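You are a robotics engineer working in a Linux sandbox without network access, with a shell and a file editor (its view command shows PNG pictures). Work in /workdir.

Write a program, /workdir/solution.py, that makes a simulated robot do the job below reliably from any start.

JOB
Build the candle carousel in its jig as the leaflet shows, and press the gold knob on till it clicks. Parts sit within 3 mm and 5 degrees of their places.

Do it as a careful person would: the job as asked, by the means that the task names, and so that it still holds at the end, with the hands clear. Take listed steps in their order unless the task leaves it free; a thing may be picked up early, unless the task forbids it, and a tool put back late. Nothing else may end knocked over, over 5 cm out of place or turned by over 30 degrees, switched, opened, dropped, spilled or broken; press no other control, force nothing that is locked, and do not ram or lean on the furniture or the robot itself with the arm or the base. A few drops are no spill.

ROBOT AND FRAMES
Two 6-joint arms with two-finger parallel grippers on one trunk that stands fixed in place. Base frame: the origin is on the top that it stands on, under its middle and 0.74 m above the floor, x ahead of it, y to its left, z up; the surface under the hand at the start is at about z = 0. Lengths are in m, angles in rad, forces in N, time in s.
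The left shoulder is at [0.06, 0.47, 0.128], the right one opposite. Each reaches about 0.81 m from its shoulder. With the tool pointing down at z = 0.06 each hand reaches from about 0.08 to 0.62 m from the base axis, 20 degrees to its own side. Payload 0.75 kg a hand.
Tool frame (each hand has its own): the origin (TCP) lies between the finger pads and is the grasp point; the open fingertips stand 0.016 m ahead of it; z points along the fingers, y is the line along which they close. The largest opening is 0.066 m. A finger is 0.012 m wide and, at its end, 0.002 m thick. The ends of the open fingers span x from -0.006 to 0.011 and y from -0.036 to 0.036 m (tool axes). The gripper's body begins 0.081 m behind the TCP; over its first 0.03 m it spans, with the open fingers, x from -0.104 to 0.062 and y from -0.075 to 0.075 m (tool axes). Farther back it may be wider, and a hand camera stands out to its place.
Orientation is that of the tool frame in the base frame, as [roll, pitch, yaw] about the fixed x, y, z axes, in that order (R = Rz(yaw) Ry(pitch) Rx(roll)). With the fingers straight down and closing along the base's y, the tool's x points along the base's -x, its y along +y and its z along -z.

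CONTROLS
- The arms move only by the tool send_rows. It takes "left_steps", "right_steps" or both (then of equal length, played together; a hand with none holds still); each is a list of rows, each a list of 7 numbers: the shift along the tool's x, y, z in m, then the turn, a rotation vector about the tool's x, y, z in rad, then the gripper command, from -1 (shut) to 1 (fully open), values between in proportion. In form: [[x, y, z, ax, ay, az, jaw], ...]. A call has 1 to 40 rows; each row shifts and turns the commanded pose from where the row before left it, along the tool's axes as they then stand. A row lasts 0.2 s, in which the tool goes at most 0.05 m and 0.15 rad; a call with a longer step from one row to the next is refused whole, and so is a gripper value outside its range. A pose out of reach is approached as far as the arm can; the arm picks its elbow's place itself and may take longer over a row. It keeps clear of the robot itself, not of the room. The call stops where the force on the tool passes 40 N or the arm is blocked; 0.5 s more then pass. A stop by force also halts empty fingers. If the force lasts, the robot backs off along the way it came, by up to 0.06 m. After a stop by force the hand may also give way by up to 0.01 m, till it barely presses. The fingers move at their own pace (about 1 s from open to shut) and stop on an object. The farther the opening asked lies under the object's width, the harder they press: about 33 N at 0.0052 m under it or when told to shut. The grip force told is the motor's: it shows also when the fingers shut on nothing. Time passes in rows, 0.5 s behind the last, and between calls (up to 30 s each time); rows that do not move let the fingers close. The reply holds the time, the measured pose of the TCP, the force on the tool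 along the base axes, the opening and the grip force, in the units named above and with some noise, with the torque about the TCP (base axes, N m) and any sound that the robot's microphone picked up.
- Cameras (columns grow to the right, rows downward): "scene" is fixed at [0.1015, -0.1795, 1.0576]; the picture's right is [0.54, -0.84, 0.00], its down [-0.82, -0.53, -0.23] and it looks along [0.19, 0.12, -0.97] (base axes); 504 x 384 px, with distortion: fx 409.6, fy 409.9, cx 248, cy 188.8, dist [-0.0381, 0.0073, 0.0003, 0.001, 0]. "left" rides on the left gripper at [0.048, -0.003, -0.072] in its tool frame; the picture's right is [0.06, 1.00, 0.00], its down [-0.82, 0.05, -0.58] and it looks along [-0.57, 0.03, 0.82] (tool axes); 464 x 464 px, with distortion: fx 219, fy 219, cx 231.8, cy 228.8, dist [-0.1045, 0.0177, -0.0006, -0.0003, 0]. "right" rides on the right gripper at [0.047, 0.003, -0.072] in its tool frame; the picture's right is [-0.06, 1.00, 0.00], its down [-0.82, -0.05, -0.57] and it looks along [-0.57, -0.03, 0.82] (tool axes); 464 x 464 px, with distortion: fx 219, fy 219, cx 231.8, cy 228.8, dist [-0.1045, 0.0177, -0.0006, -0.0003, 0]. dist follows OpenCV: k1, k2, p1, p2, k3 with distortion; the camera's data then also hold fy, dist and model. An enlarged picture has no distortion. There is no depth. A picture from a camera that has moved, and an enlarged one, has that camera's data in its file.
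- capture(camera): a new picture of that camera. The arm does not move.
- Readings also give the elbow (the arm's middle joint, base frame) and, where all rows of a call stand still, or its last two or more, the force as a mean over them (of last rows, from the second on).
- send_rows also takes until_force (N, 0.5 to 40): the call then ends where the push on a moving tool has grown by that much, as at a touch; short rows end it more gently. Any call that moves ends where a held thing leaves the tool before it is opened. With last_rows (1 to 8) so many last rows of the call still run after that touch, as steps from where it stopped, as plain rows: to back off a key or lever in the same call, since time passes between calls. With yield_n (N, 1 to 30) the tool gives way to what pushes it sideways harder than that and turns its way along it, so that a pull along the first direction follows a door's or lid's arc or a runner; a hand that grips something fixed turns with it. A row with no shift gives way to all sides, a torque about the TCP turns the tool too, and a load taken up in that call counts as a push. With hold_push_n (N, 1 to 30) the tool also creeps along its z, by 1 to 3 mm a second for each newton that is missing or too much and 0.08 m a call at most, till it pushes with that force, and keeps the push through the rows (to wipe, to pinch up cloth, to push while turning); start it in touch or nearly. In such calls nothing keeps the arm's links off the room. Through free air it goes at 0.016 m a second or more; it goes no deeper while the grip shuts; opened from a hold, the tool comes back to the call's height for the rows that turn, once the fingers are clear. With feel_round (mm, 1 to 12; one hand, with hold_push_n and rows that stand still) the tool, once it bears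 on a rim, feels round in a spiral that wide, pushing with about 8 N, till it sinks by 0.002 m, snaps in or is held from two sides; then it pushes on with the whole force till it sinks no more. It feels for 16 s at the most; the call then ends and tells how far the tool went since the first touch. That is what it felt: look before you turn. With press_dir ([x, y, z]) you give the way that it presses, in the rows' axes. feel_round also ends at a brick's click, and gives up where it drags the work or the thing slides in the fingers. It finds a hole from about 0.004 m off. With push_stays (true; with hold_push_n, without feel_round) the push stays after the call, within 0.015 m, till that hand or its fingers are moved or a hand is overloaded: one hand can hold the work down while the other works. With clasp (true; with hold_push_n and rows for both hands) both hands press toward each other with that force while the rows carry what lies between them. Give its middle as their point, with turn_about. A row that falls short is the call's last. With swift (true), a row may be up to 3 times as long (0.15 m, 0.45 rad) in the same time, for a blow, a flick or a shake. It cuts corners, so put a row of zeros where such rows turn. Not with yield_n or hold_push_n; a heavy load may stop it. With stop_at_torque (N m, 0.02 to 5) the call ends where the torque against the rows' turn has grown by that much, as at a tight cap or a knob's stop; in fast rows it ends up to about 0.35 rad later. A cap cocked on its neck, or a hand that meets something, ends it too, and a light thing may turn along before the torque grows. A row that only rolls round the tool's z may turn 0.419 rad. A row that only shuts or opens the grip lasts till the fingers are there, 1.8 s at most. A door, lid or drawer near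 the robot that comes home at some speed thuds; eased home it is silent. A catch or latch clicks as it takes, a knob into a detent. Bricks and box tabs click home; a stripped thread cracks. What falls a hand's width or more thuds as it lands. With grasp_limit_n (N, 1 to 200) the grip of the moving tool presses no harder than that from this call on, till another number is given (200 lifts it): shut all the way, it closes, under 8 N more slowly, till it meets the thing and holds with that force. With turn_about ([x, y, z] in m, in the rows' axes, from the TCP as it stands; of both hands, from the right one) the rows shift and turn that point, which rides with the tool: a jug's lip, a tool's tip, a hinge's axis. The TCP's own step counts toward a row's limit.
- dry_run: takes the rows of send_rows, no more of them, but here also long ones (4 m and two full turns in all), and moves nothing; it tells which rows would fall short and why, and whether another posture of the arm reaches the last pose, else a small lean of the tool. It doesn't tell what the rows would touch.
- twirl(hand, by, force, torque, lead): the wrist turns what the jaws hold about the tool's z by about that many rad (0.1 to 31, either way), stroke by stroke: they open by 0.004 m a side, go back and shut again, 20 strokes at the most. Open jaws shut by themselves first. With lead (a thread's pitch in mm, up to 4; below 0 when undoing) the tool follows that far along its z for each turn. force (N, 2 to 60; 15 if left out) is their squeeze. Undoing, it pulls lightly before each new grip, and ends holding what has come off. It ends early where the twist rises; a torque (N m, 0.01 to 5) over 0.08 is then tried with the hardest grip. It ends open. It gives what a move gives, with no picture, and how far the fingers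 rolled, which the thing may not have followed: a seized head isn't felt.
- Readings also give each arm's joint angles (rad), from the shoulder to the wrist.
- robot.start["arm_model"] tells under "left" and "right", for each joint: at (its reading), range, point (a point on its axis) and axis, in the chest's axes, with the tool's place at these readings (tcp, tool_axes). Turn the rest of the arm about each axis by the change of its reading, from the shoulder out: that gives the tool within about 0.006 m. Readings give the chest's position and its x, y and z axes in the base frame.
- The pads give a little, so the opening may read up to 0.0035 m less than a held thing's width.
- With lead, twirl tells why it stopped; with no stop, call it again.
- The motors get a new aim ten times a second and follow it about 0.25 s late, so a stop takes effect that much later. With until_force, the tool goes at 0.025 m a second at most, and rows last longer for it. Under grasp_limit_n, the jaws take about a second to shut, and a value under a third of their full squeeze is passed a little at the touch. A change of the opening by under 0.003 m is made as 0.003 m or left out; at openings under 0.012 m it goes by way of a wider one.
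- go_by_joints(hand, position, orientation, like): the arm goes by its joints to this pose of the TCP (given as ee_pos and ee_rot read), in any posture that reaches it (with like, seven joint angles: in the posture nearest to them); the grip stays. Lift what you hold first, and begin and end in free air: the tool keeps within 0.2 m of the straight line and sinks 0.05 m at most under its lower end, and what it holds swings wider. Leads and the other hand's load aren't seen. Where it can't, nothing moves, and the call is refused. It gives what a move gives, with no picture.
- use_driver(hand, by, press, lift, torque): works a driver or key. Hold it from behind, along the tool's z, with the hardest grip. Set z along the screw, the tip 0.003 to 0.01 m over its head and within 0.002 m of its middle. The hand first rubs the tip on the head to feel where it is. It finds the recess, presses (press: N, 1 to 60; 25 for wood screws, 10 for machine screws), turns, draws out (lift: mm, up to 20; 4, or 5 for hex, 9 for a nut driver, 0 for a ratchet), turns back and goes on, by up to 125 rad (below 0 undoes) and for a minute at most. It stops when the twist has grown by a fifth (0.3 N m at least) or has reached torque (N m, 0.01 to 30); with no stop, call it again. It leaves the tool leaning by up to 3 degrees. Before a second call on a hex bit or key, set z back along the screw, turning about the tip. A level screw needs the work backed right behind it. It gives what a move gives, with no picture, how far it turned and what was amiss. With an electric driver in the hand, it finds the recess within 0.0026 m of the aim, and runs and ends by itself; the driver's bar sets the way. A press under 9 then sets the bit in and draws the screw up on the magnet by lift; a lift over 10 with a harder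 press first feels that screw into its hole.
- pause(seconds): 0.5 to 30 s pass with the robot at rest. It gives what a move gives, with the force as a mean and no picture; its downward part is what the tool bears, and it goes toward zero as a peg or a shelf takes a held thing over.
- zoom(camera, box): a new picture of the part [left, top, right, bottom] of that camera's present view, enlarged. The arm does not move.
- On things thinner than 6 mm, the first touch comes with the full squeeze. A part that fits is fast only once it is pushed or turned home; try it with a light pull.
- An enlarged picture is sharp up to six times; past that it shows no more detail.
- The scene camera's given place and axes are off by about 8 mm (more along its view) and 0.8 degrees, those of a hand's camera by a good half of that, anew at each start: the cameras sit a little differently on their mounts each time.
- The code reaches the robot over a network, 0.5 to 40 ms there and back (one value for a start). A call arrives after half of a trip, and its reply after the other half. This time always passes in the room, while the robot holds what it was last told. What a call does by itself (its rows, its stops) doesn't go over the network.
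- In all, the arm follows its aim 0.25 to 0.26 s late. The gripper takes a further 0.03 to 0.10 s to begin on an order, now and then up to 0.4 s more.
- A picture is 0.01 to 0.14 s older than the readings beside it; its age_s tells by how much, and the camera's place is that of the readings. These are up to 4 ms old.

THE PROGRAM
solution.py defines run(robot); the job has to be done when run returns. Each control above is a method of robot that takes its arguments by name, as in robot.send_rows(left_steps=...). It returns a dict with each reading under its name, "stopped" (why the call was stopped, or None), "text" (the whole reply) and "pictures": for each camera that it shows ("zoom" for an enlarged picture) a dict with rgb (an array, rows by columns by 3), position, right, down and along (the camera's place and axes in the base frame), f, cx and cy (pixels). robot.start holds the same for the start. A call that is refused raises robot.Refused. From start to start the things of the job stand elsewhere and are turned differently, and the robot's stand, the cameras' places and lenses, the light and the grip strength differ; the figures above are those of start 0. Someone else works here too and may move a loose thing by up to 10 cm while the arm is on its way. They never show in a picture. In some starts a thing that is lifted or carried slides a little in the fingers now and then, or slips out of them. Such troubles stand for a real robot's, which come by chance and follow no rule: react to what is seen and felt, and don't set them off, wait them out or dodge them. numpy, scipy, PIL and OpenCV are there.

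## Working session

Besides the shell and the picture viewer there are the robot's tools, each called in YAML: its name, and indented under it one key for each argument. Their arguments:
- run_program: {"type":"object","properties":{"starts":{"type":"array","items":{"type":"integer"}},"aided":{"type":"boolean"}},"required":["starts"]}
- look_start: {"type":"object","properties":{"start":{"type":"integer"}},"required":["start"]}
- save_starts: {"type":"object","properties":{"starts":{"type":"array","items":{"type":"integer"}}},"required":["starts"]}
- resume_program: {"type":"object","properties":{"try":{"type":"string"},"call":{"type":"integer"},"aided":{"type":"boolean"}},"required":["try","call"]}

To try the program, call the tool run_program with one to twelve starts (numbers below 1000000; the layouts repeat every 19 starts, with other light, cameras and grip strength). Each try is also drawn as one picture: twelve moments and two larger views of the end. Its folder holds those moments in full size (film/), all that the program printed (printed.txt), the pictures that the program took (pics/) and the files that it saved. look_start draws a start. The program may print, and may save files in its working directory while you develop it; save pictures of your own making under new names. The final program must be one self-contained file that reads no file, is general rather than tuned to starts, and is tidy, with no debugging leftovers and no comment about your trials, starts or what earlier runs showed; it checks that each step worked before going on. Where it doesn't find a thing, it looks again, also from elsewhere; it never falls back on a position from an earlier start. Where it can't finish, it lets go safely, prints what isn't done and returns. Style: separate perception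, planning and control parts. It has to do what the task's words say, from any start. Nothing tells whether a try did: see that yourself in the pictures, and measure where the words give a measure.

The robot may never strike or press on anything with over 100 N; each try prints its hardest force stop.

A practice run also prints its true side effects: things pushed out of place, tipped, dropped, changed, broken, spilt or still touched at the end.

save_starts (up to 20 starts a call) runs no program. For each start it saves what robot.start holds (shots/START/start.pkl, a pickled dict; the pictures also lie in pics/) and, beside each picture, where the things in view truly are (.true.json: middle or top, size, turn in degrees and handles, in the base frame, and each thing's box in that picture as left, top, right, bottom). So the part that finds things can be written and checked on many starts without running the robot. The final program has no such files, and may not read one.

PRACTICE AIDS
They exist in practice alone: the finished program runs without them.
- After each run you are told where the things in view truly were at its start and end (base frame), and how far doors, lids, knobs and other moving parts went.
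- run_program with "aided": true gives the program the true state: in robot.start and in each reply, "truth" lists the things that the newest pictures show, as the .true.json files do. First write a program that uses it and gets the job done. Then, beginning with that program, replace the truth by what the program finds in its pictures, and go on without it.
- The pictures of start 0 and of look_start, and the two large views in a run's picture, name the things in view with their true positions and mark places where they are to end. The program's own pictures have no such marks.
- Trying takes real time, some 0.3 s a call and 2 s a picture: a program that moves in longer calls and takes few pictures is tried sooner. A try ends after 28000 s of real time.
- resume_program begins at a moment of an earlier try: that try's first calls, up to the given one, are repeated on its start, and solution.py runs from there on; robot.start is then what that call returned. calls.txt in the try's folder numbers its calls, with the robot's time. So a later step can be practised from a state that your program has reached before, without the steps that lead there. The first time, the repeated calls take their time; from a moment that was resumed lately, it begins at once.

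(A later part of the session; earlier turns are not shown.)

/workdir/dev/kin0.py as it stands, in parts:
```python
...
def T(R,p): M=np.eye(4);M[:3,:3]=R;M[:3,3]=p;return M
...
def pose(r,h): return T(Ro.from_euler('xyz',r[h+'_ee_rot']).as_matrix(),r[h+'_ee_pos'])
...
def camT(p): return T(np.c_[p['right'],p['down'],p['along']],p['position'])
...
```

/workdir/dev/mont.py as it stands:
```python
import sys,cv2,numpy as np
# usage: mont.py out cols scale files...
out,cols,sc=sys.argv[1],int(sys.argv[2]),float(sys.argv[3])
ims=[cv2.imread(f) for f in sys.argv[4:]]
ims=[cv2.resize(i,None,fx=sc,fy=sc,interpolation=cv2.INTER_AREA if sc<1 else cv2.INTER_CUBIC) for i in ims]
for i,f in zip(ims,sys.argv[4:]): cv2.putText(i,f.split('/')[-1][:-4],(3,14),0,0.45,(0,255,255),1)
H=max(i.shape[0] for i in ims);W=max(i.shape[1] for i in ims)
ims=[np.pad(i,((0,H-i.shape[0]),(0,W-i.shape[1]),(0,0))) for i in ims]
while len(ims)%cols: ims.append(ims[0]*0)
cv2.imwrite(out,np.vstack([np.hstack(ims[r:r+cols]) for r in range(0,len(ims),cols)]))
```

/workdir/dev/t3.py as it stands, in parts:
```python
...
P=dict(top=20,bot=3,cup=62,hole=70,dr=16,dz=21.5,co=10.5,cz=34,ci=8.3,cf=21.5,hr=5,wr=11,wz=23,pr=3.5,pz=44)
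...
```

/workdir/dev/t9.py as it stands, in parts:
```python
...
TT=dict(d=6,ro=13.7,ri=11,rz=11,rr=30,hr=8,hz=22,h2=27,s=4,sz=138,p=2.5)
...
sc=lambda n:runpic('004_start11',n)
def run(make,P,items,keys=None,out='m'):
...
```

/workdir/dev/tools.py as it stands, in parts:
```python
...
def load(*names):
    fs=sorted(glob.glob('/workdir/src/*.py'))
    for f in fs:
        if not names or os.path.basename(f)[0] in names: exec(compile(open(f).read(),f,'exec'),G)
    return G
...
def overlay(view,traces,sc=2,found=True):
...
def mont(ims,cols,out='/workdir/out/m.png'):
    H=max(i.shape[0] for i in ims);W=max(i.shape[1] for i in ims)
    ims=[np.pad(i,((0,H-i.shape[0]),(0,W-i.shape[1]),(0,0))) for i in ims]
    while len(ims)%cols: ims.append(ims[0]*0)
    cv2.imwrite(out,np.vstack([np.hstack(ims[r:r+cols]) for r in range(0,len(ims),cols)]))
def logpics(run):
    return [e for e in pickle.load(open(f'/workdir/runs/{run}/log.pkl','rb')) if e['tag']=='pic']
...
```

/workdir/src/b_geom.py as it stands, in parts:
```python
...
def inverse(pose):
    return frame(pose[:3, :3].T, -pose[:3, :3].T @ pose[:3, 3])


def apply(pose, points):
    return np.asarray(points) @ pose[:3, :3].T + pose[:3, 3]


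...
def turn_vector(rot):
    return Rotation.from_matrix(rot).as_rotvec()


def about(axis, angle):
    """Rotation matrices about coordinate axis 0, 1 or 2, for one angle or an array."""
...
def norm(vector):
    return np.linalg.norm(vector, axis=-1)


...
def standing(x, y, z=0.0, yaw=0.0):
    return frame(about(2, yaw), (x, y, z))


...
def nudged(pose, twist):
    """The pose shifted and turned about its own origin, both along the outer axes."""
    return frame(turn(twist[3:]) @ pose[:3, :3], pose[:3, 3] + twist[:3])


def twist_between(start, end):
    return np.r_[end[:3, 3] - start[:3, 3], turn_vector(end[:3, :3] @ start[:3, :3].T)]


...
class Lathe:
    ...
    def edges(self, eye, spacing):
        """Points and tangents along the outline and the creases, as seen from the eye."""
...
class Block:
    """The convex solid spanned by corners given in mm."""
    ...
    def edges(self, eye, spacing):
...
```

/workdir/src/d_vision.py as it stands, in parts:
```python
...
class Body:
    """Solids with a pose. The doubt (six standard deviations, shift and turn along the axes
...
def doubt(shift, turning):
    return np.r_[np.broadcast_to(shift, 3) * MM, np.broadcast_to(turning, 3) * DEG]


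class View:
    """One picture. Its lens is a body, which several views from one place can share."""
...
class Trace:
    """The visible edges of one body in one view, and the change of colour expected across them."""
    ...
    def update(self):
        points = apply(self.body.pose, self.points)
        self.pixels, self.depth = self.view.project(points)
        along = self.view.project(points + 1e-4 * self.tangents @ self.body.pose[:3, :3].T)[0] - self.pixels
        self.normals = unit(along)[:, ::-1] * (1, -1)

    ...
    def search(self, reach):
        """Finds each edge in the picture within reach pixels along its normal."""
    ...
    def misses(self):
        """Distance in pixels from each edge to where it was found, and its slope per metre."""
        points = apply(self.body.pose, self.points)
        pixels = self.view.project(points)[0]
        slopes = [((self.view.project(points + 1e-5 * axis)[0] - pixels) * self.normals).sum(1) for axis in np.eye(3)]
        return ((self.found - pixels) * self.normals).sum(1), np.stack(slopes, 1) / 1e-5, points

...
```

```bash
cd /workdir; cat > src/e_arm.py <<'E'
# ======================================================================================
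# Planning: the arms
# ======================================================================================

SHOULDERS = {"left": np.array([0.06, 0.47, 0.128]), "right": np.array([0.06, -0.47, 0.128])}
UPPER_ARM, ELBOW_KINK = np.hypot(0.3, 0.05955), np.arctan2(0.3, 0.05955)
FOREARM, WRIST_TO_TCP = 0.3, 0.1997
TOOL_AXES = np.array([[0.0, 0, 1], [0, 1, 0], [-1, 0, 0]])
# Well inside the joints' ranges, and away from the stretched elbow and the straight wrist.
LOWEST = np.array([-2.0, -1.45, 0.38, -2.4, 0.3, -2.75])
HIGHEST = np.array([2.0, 1.1, 2.75, 2.4, 2.02, 2.75])


def frames(rot, pos):
    out = np.zeros(rot.shape[:-2] + (4, 4))
    out[..., :3, :3], out[..., :3, 3], out[..., 3, 3] = rot, pos, 1
    return out


def links(side, joints):
    """The frames of upper arm, forearm and tool, for one set of joint angles or many."""
    q = np.moveaxis(np.asarray(joints), -1, 0)
    waist = about(2, q[0])
    upper, fore = waist @ about(1, q[1] - ELBOW_KINK), waist @ about(1, q[1] + q[2] - np.pi / 2)
    elbow = SHOULDERS[side] + UPPER_ARM * upper[..., 0]
    tool = fore @ about(0, q[3]) @ about(1, q[4]) @ about(0, q[5]) @ TOOL_AXES
    tcp = elbow + FOREARM * fore[..., 0] + WRIST_TO_TCP * tool[..., 2]
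    return frames(upper, SHOULDERS[side]), frames(fore, elbow), frames(tool, tcp)


def forward(side, joints):
    return links(side, joints)[2]


def backward(side, tool):
    """Joint angles for tool poses; the elbow is left stretched where one is out of reach."""
    wrist = tool[..., :3, 3] - WRIST_TO_TCP * tool[..., :3, 2] - SHOULDERS[side]
    out, up, span = norm(wrist[..., :2]), wrist[..., 2], norm(wrist)
    waist = np.arctan2(wrist[..., 1], wrist[..., 0])
    rise = np.arctan2(up, out) + np.arccos(np.clip((UPPER_ARM ** 2 + span ** 2 - FOREARM ** 2)
                                                   / (2 * UPPER_ARM * span), -1, 1))
    slope = np.arctan2(up - UPPER_ARM * np.sin(rise), out - UPPER_ARM * np.cos(rise))
    rest = about(1, slope) @ about(2, -waist) @ tool[..., :3, :3] @ TOOL_AXES.T
    return np.stack([waist, ELBOW_KINK - rise, np.pi / 2 - slope - ELBOW_KINK + rise,
                     np.arctan2(rest[..., 1, 0], -rest[..., 2, 0]), np.arccos(np.clip(rest[..., 0, 0], -1, 1)),
                     np.arctan2(rest[..., 0, 1], rest[..., 0, 2])], -1)


def slack(joints):
    """How far the nearest joint is from the end of its working range; negative beyond it."""
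    return np.minimum(joints - LOWEST, HIGHEST - joints).min(-1)


def tool_at(place, heading, tilt):
    """Tool poses whose fingers lean from straight down by the tilt, toward the heading."""
    return frames(about(2, heading) @ about(1, np.pi / 2 - np.asarray(tilt)) @ TOOL_AXES, place)


def weight_torques(joints):
    """Roughly what the arm's own weight asks of each joint, in N m."""
    _, shoulder, elbow, roll, pitch, _ = np.moveaxis(np.asarray(joints), -1, 0)
    slope = np.pi / 2 - shoulder - elbow
    level, steep = np.cos(slope), np.sin(slope)
    at_elbow = 2.9 * level + 0.53 * (level * np.cos(pitch) + steep * np.cos(roll) * np.sin(pitch))
    return np.stack([0 * slope, at_elbow + 5.5 * np.cos(ELBOW_KINK - shoulder), at_elbow,
                     -0.53 * level * np.sin(roll) * np.sin(pitch),
                     0.53 * (level * np.cos(roll) * np.cos(pitch) + steep * np.sin(pitch)), 0 * slope], -1)


class ArmModel:
    """How one arm truly stands, given its readings. The errors are the joints' offsets, their
    give under load, and the shift and turn of the camera on its mount."""

    DOUBT = np.r_[np.full(6, 2.5 * DEG), 1e-6, 0.002, 0.003, 0.008, 0.008, 1e-6, doubt((3, 3, 5), 0.5)]
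    USUAL = np.r_[np.zeros(6), 0, 0.0015, 0.002, 0.002, 0.002, 0, np.zeros(6)]

    def __init__(self, side, given_mount):
        self.side, self.given_mount, self.errors = side, given_mount, self.USUAL.copy()

    @property
    def mount(self):
        return self.given_mount @ nudged(np.eye(4), self.errors[12:])

    def true_joints(self, read):
        return read + self.errors[:6] + self.errors[6:12] * weight_torques(read)

    def read_joints(self, true):
        read = true
        for _ in range(3):
            read = read + true - self.true_joints(read)
        return read

    def lens(self, read):
        return forward(self.side, self.true_joints(read)) @ self.mount


class Calibration:
    """Finds the arms' errors and the place of the base from what the hand cameras saw."""

    def __init__(self, models):
        self.models = models
        self.place = np.zeros(3)
        self.base_sights = {side: [] for side in models}
        self.finger_sights = {side: [] for side in models}

    @property
    def base(self):
        return standing(self.place[0], self.place[1], 0.0, self.place[2])

    @staticmethod
    def sight(lens, other, least):
        """A fitted lens as seen from another frame, with a matrix that weighs departures from it."""
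        axes = np.kron(np.eye(2), other[:3, :3])
        spread = axes.T @ lens.spread @ axes + np.diag(least ** 2)
        return inverse(other) @ lens.pose, np.linalg.inv(np.linalg.cholesky(spread))

    def saw_base(self, side, read, lens, base):
        self.base_sights[side].append((read, *self.sight(lens, base, doubt(0.5, 0.12))))

    def saw_fingers(self, side, lens, tool):
        self.finger_sights[side].append(self.sight(lens, tool, doubt(0.15, 0.05)))

    def misfit(self, values):
        self.place = values[:3]
        rows = []
        for (side, model), errors in zip(self.models.items(), values[3:].reshape(len(self.models), -1)):
            model.errors = errors
            rows.append((errors - model.USUAL) / model.DOUBT)
            if self.base_sights[side]:
                read, seen, weights = map(np.array, zip(*self.base_sights[side]))
                twists = twist_between(seen, inverse(self.base) @ model.lens(read))
                rows.append(np.einsum("nij,nj->ni", weights, twists).ravel())
            rows += [weights @ twist_between(seen, model.mount) for seen, weights in self.finger_sights[side]]
        return np.concatenate(rows)

    def solve(self):
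        values = np.concatenate([self.place] + [model.errors for model in self.models.values()])
        for _ in range(4):
            misfit = self.misfit(values)
            slopes = np.array([self.misfit(values + step) - misfit for step in 1e-6 * np.eye(len(values))]).T / 1e-6
            trust = 1 / np.sqrt(1 + np.abs(misfit) / 3)
            step = np.linalg.lstsq(slopes * trust[:, None], -misfit * trust, rcond=None)[0]
            values = values + step
            if np.abs(step).max() < 5e-4:
                break
        return self.misfit(values)
E
python3 - <<'E'
import re
s=open('/workdir/src/b_geom.py').read()
s=s.replace('''    return np.r_[end[:3, 3] - start[:3, 3], turn_vector(end[:3, :3] @ start[:3, :3].T)]''','''    rot = end[..., :3, :3] @ np.swapaxes(start[..., :3, :3], -1, -2)
    return np.concatenate([end[..., :3, 3] - start[..., :3, 3], turn_vector(rot)], -1)''')
open('/workdir/src/b_geom.py','w').write(s)
E
cat > dev/u1.py <<'E'
from t3 import *
globals().update(load('a','b','d','e'))
import kin0
P.update(top=22,bot=4,cup=62,hole=70,dr=16,dz=23.5,co=10.4,cz=36.3,ci=7.6,cf=24,hr=5.1,wr=11.1,wz=26.2,pr=3.8,pz=44.5)
S=base(P)
pics=logpics('006_start18')
e=pics[0]; m=ArmModel('right',inverse(kin0.pose(e['r'],'right'))@camT(e['pic']))
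cal=Calibration({'right':m}); cal.place=np.array([.33,-.13,0])
for i,e in enumerate(pics[:50]):
    p=e['pic']
    if p['f']>500: continue
    b=Body(S,standing(.33,-.13)); v=View(p,Body([],camT(p),doubt(10,3)))
    tr=fit([v],[b],(40,30,20,12,8,6,4,3,2,2))
    q=backward('right',kin0.pose(e['r'],'right'))
    pred=twist_between(inverse(b.pose)@v.lens.pose,inverse(cal.base)@m.lens(q))/doubt(1,1)
    if b.support>.5:
        cal.saw_base('right',q,v.lens,b.pose); t=time.time(); r=cal.solve()
    print(i,round(b.support,2),pred,round(time.time()-t,2),round(r.std(),2))
print(cal.place,m.errors[:6]/DEG,m.errors[6:12]*1e3,m.errors[12:]/doubt(1,1))
print([(i,e['r']['right_grip_width'],round(e['pic']['f'])) for i,e in enumerate(pics) if i>=40])
pickle.dump(m.mount,open('/tmp/mount.pkl','wb'))
E
cd dev; python3 u1.py
```

```text
0 0.9 [ 2.78  9.64 -3.33 -3.23 -2.17  4.33] 0.02 0.27
1 0.9 [ 0.26  0.07 -0.34 -0.01 -0.05 -0.02] 0.02 0.27
2 0.91 [-0.09 -0.08 -0.75  0.13 -0.11 -0.1 ] 0.02 0.34
3 0.91 [-0.12  0.14 -0.02  0.02 -0.01 -0.04] 0.01 0.32
4 0.92 [ 0.05  0.15 -0.05 -0.07 -0.01  0.05] 0.02 0.32
5 0.9 [-0.2   0.28  0.28 -0.09  0.06  0.02] 0.02 0.32
6 0.9 [-0.23  0.31  0.14 -0.11  0.01 -0.05] 0.01 0.32
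7 0.91 [-0.05 -0.12 -0.15  0.02 -0.07 -0.07] 0.03 0.32
8 0.9 [ 0.17 -0.11  0.2  -0.04  0.02  0.04] 0.02 0.32
9 0.91 [ 0.13 -0.22 -0.09  0.07 -0.04  0.01] 0.0 0.31
10 0.92 [-0.29  0.06 -0.27  0.07 -0.1  -0.03] 0.02 0.31
11 0.94 [ 0.53 -0.29  0.1  -0.06  0.14  0.02] 0.02 0.33
12 0.92 [-0.04 -0.07  0.21  0.01  0.14  0.08] 0.02 0.34
13 0.91 [-0.3   0.13 -0.15 -0.02 -0.08 -0.05] 0.02 0.34
14 0.89 [ 0.1  -0.28 -0.04  0.06  0.01  0.03] 0.02 0.33
15 0.89 [ 0.26 -0.24  0.1  -0.06 -0.01 -0.11] 0.02 0.34
16 0.92 [ 0.02  0.14 -0.15  0.01  0.02 -0.07] 0.02 0.33
17 0.92 [ 0.05 -0.05 -0.31  0.07  0.03  0.01] 0.02 0.33
18 0.9 [-0.33  0.38  0.14 -0.05 -0.09 -0.17] 0.02 0.35
19 0.89 [-0.19  0.12 -0.21  0.   -0.16 -0.02] 0.02 0.35
20 0.9 [-0.32  0.1   0.01  0.03 -0.   -0.02] 0.02 0.35
21 0.87 [-0.32  0.47  0.68  0.15  0.08  0.12] 0.02 0.36
22 0.9 [ 0.16 -0.34  0.65  0.17  0.04  0.18] 0.02 0.39
23 0.88 [ 0.35  0.18 -1.8  -0.36  0.13 -0.34] 0.02 0.42
24 0.93 [-0.39  0.26 -0.03 -0.02 -0.02 -0.1 ] 0.02 0.42
25 0.95 [-0.72 -0.7  -1.43  0.27 -0.22  0.01] 0.03 0.43
26 0.93 [-0.89 -0.29 -0.36  0.18 -0.25  0.02] 0.02 0.44
27 0.87 [-0.43  2.43  0.22  0.03  0.49 -0.07] 0.02 0.47
28 0.92 [ 0.04  0.7   0.28 -0.11  0.18 -0.07] 0.02 0.47
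29 0.81 [-0.95  1.15 -0.77  0.1  -0.15 -0.13] 0.03 0.49
30 0.86 [-0.92  0.01 -0.85  0.21 -0.14 -0.09] 0.02 0.5
31 0.86 [-0.66  1.28 -0.67  0.   -0.06 -0.02] 0.03 0.52
32 0.91 [-0.53  0.31 -0.85  0.18 -0.05 -0.01] 0.02 0.53
33 0.89 [-0.36  0.68 -0.05 -0.2   0.12 -0.03] 0.02 0.53
34 0.93 [-0.55  0.53 -0.06 -0.14 -0.07  0.03] 0.02 0.53
35 0.74 [ 1.57  1.08  0.19 -0.09  0.16 -0.06] 0.02 0.54
36 0.79 [ 1.06  0.49  0.21  0.04  0.09 -0.03] 0.02 0.55
37 0.88 [-1.43 -0.62 -0.39  0.09 -0.24 -0.12] 0.02 0.55
38 0.89 [-0.87 -1.13 -0.71  0.31 -0.11 -0.05] 0.02 0.57
39 0.86 [-0.08  0.15  0.22 -0.05 -0.04  0.04] 0.01 0.56
40 0.87 [-0.15  0.48  0.3  -0.12 -0.09  0.01] 0.02 0.56
41 0.82 [ 0.88 -0.64  0.35  0.23  0.13  0.06] 0.02 0.56
42 0.86 [-0.58  0.01  0.09  0.11 -0.18  0.05] 0.02 0.56
43 0.8 [ 0.4   0.35 -0.52  0.14 -0.21 -0.16] 0.02 0.56
44 0.8 [ 0.07 -0.08 -0.34  0.12 -0.19 -0.05] 0.02 0.57
45 0.78 [ 0.21  0.02 -0.41  0.02 -0.09 -0.04] 0.01 0.56
47 0.79 [ 0.19  0.13 -0.62  0.02 -0.05 -0.12] 0.01 0.56
49 0.79 [ 0.28  0.12 -0.67  0.02 -0.08 -0.07] 0.01 0.56
[ 0.32 -0.12  0.02] [-0.   -0.24 -0.16  3.41  0.29  1.5 ] [-0.    0.13  1.09 -3.28 -2.63 -0.  ] [-1.39 -2.59 -8.28 -0.45 -0.14  0.01]
[(40, 0.066, 283), (41, 0.066, 219), (42, 0.066, 283), (43, 0.066, 219), (44, 0.066, 283), (45, 0.033, 219), (46, 0.033, 640), (47, 0.015, 219), (48, 0.015, 640), (49, 0.0, 219), (50, 0.0, 640), (51, 0.0655, 642), (52, 0.0655, 219), (53, 0.0655, 642), (54, 0.0655, 219), (55, 0.0655, 642), (56, 0.0655, 219), (57, 0.0655, 642), (58, 0.0655, 219), (59, 0.0655, 642), (60, 0.0655, 219), (61, 0.0655, 642), (62, 0.0655, 219), (63, 0.0655, 642), (64, 0.0655, 219)]
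```

```bash
cd /workdir/dev; cat > u2.py <<'E'
from t3 import *
globals().update(load('a','b','d','e'))
import kin0
def finger(F,sg,w):
    tip=[(x,y,F['tz']) for x in(F['xa'],F['xb']) for y in(F['y0'],F['y0']+F['th'])]
    mid=[(x,y,-12) for x in(F['xc'],F['xd']) for y in(F['yi'],F['yo'])]
    top=[(x,y,-50) for x in(-27,27) for y in(2,27)]
    f=lambda L:[(x,sg*(y+w/2),z) for x,y,z in L]
    return [Block(f(tip+mid),'hand'),Block(f(mid+top),'hand',False)]
F=dict(tz=19,xa=-4,xb=6,y0=0.5,th=1,xc=-15,xd=13,yi=2,yo=13)
mount=pickle.load(open('/tmp/mount.pkl','rb'))
pics=logpics('006_start18')
from scipy.optimize import least_squares
idx=[43,44,45,46,47,48,49,50]
V=[]
for i in idx:
    e=pics[i];M=kin0.pose(e['r'],'right'); V.append((View(e['pic'],Body([],M@mount)),M,e['r']['right_grip_width']*1e3))
keys=list(F)
for reach in(10,6,4,3,2,2):
    A=[];B=[];ims=[]
    for v,M,w in V:
        mk=lambda F:finger(F,1,w)+finger(F,-1,w)
        b=Body(mk(F),M); t=Trace(v,b,[b]); t.search(reach*v.focal[0]/300); miss,slope,pts=t.misses()
        from scipy.spatial import cKDTree
        eye=apply(inverse(M),v.eye); sp=5*max(norm(eye),.08)/v.focal[0]
        E=lambda S:np.vstack([s.edges(eye,sp)[0] for s in S if s.traced]); p0=E(b.solids); p0=p0[cKDTree(p0).query(t.points)[1]]
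        J=[]
        for k in keys:
            p1=E(mk({**F,k:F[k]+1e-3})); d=p1[cKDTree(p1).query(p0)[1]]-p0; d[norm(d)>2e-5]=0; J.append(((d@M[:3,:3].T)*slope).sum(1)/1e-3)
        wt=np.sqrt(t.weight)/(1+(miss/(reach/2))**2); A.append(np.array(J).T*wt[:,None]);B.append(miss*wt); ims.append(overlay(v,[t],1.3))
    A=np.vstack(A+[np.eye(len(keys))*.5]);B=np.concatenate(B+[np.zeros(len(keys))]); d=np.linalg.lstsq(A,B,rcond=None)[0]
    for k,x in zip(keys,d):F[k]+=x
print({k:round(v,2) for k,v in F.items()},np.sqrt(np.diag(np.linalg.inv(A.T@A))))
mont([ims[i] for i in(0,2,3,4,5,7)],3)
E
python3 u2.py
```

```text
{'tz': np.float64(16.41), 'xa': np.float64(-2.39), 'xb': np.float64(8.08), 'y0': np.float64(-0.0), 'th': np.float64(0.84), 'xc': np.float64(-9.34), 'xd': np.float64(14.27), 'yi': np.float64(1.83), 'yo': np.float64(12.87)} [0.39 0.31 0.18 0.08 0.19 0.21 0.1  0.05 0.19]
```

View /workdir/out/m.png

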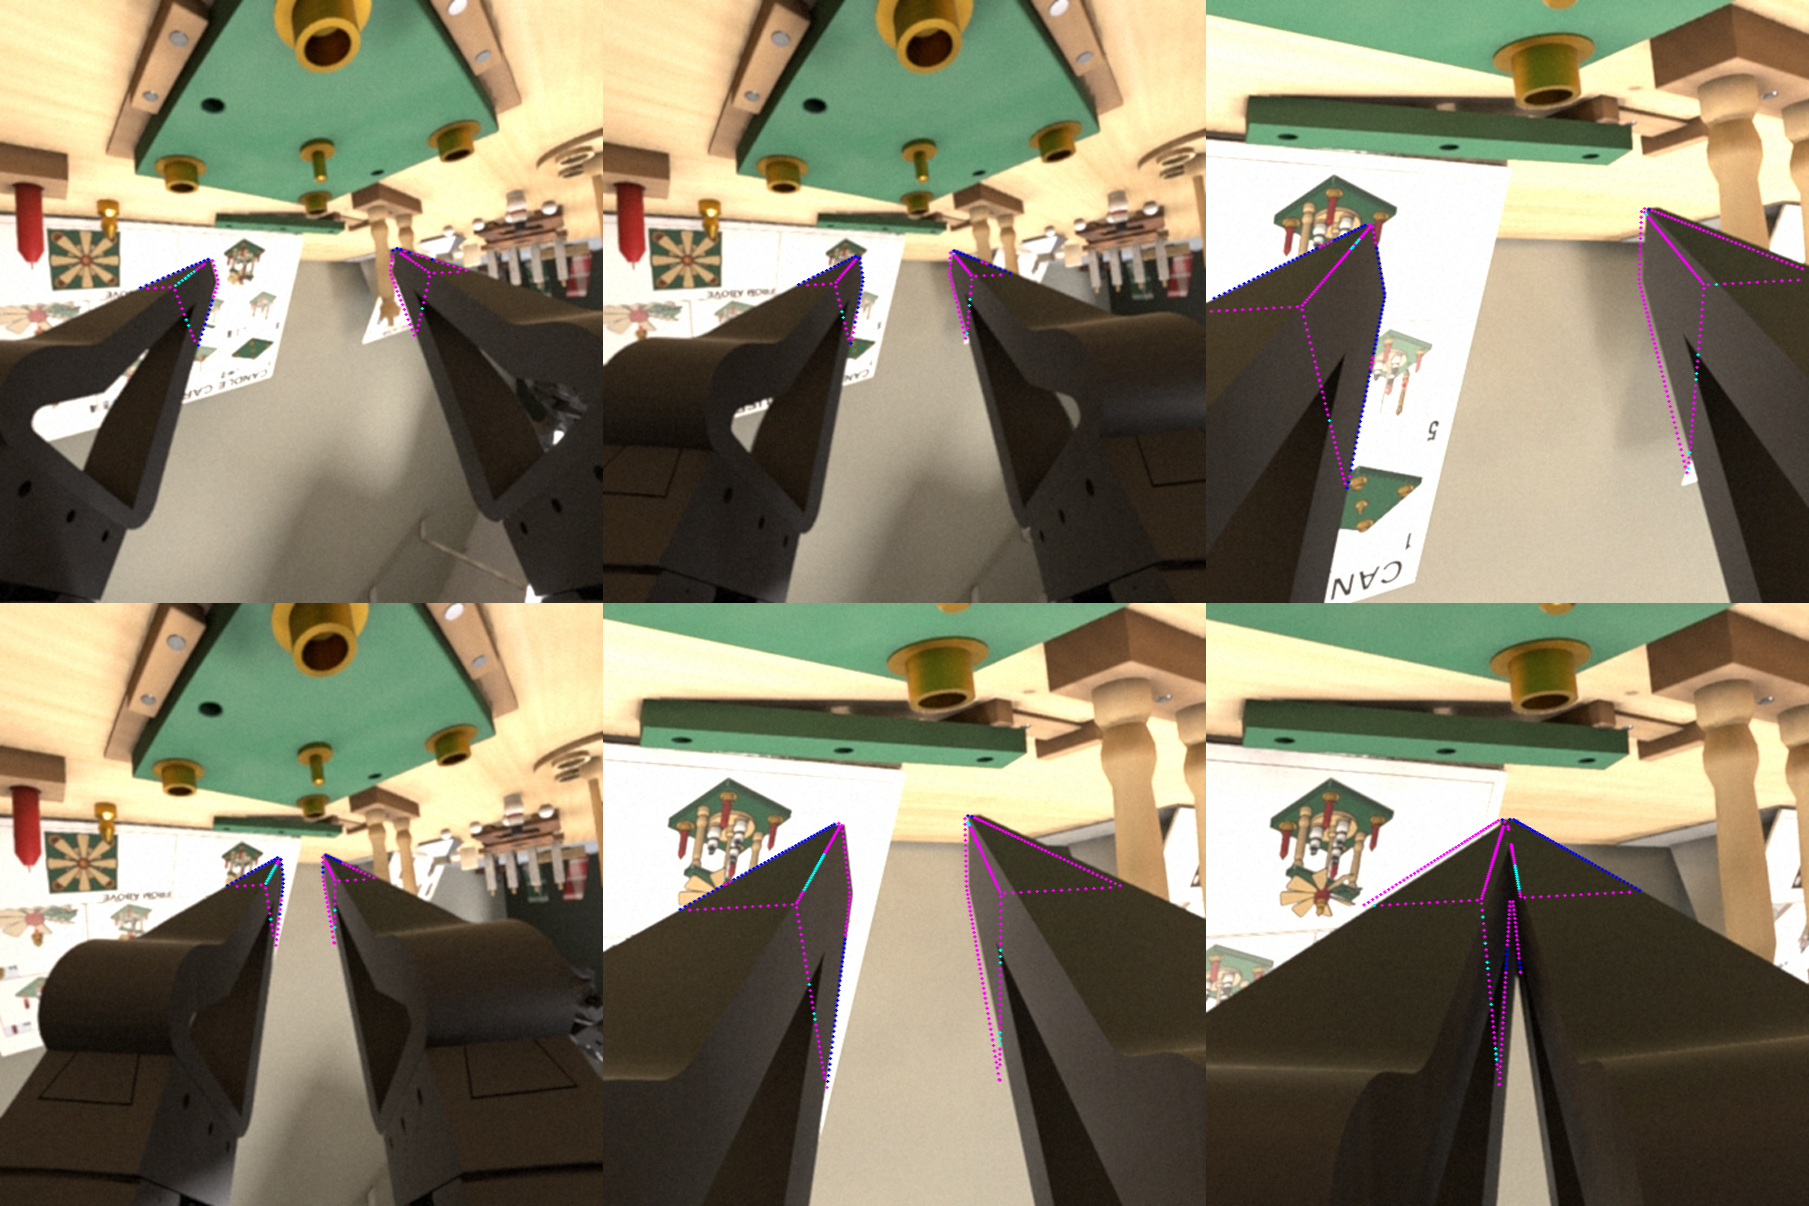

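```bash
cd /workdir/dev; python3 - <<'E'
s=open('u2.py').read()
s=s.replace("keys=list(F)","F['tz']=16;keys=list(F)[1:];tw=np.zeros(6)")
s=s.replace("        b=Body(mk(F),M);","        v.lens.pose=M@nudged(mount,tw); b=Body(mk(F),M);")
s=s.replace("        wt=np","        sl=slope@M[:3,:3]; J+=list((-np.c_[sl,np.cross(apply(inverse(M),pts)-mount[:3,3],sl)]*doubt(1,.2)).T); t.weight*=~t.plain\n        wt=np")
s=s.replace("A=np.vstack(A+[np.eye(len(keys))*.5]);B=np.concatenate(B+[np.zeros(len(keys))])","A=np.vstack(A+[np.diag([.5]*len(keys)+[8]*6)]);B=np.concatenate(B+[np.zeros(len(keys)),-8*tw/doubt(1,.2)])")
s=s.replace("F[k]+=x\n","F[k]+=x\n    tw=tw+d[-6:]*doubt(1,.2)\n")
s+="print(tw/doubt(1,1))\n"
open('u2.py','w').write(s)
E
python3 u2.py; cp ../out/m.png ../out/m2.png
cat > u3.py <<'E'
from t9 import *
TT.update(d=7.6,ro=14,ri=11.7,rz=12,hr=9,hz=22,h2=28,s=4,sz=141,p=2.4)
ims=run(table,TT,[(p,standing(.252,.064,0,(30-67)*DEG),[]) for p in(pics[17],pics[16],sc('001'),sc('011'))])
mont(ims,4)
E
python3 u3.py; python3 mont.py ../out/m.png 1 .8 ../out/m.png ../out/m2.png
```

```text
{'tz': 16, 'xa': np.float64(-1.28), 'xb': np.float64(9.02), 'y0': np.float64(-0.17), 'th': np.float64(0.16), 'xc': np.float64(-9.31), 'xd': np.float64(15.54), 'yi': np.float64(2.23), 'yo': np.float64(10.75)} [0.23 0.27 0.45 0.45 0.32 0.21 0.08 0.3  0.12 0.04 0.12 0.11 0.12 0.12]
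[ 0.   -0.37  0.06  0.    0.    0.04]
0.38 0.49 | 0.45 0.77 | 0.41 0.69 | 0.6 0.86 | d=7.56(0.12) ro=13.24(0.11) ri=12.20(0.13) rz=12.90(0.15) rr=30.97(0.12) hr=8.98(0.10) hz=22.21(0.40) h2=28.16(0.48) s=4.00(0.04) sz=141.66(0.21) p=2.36(0.04)
```

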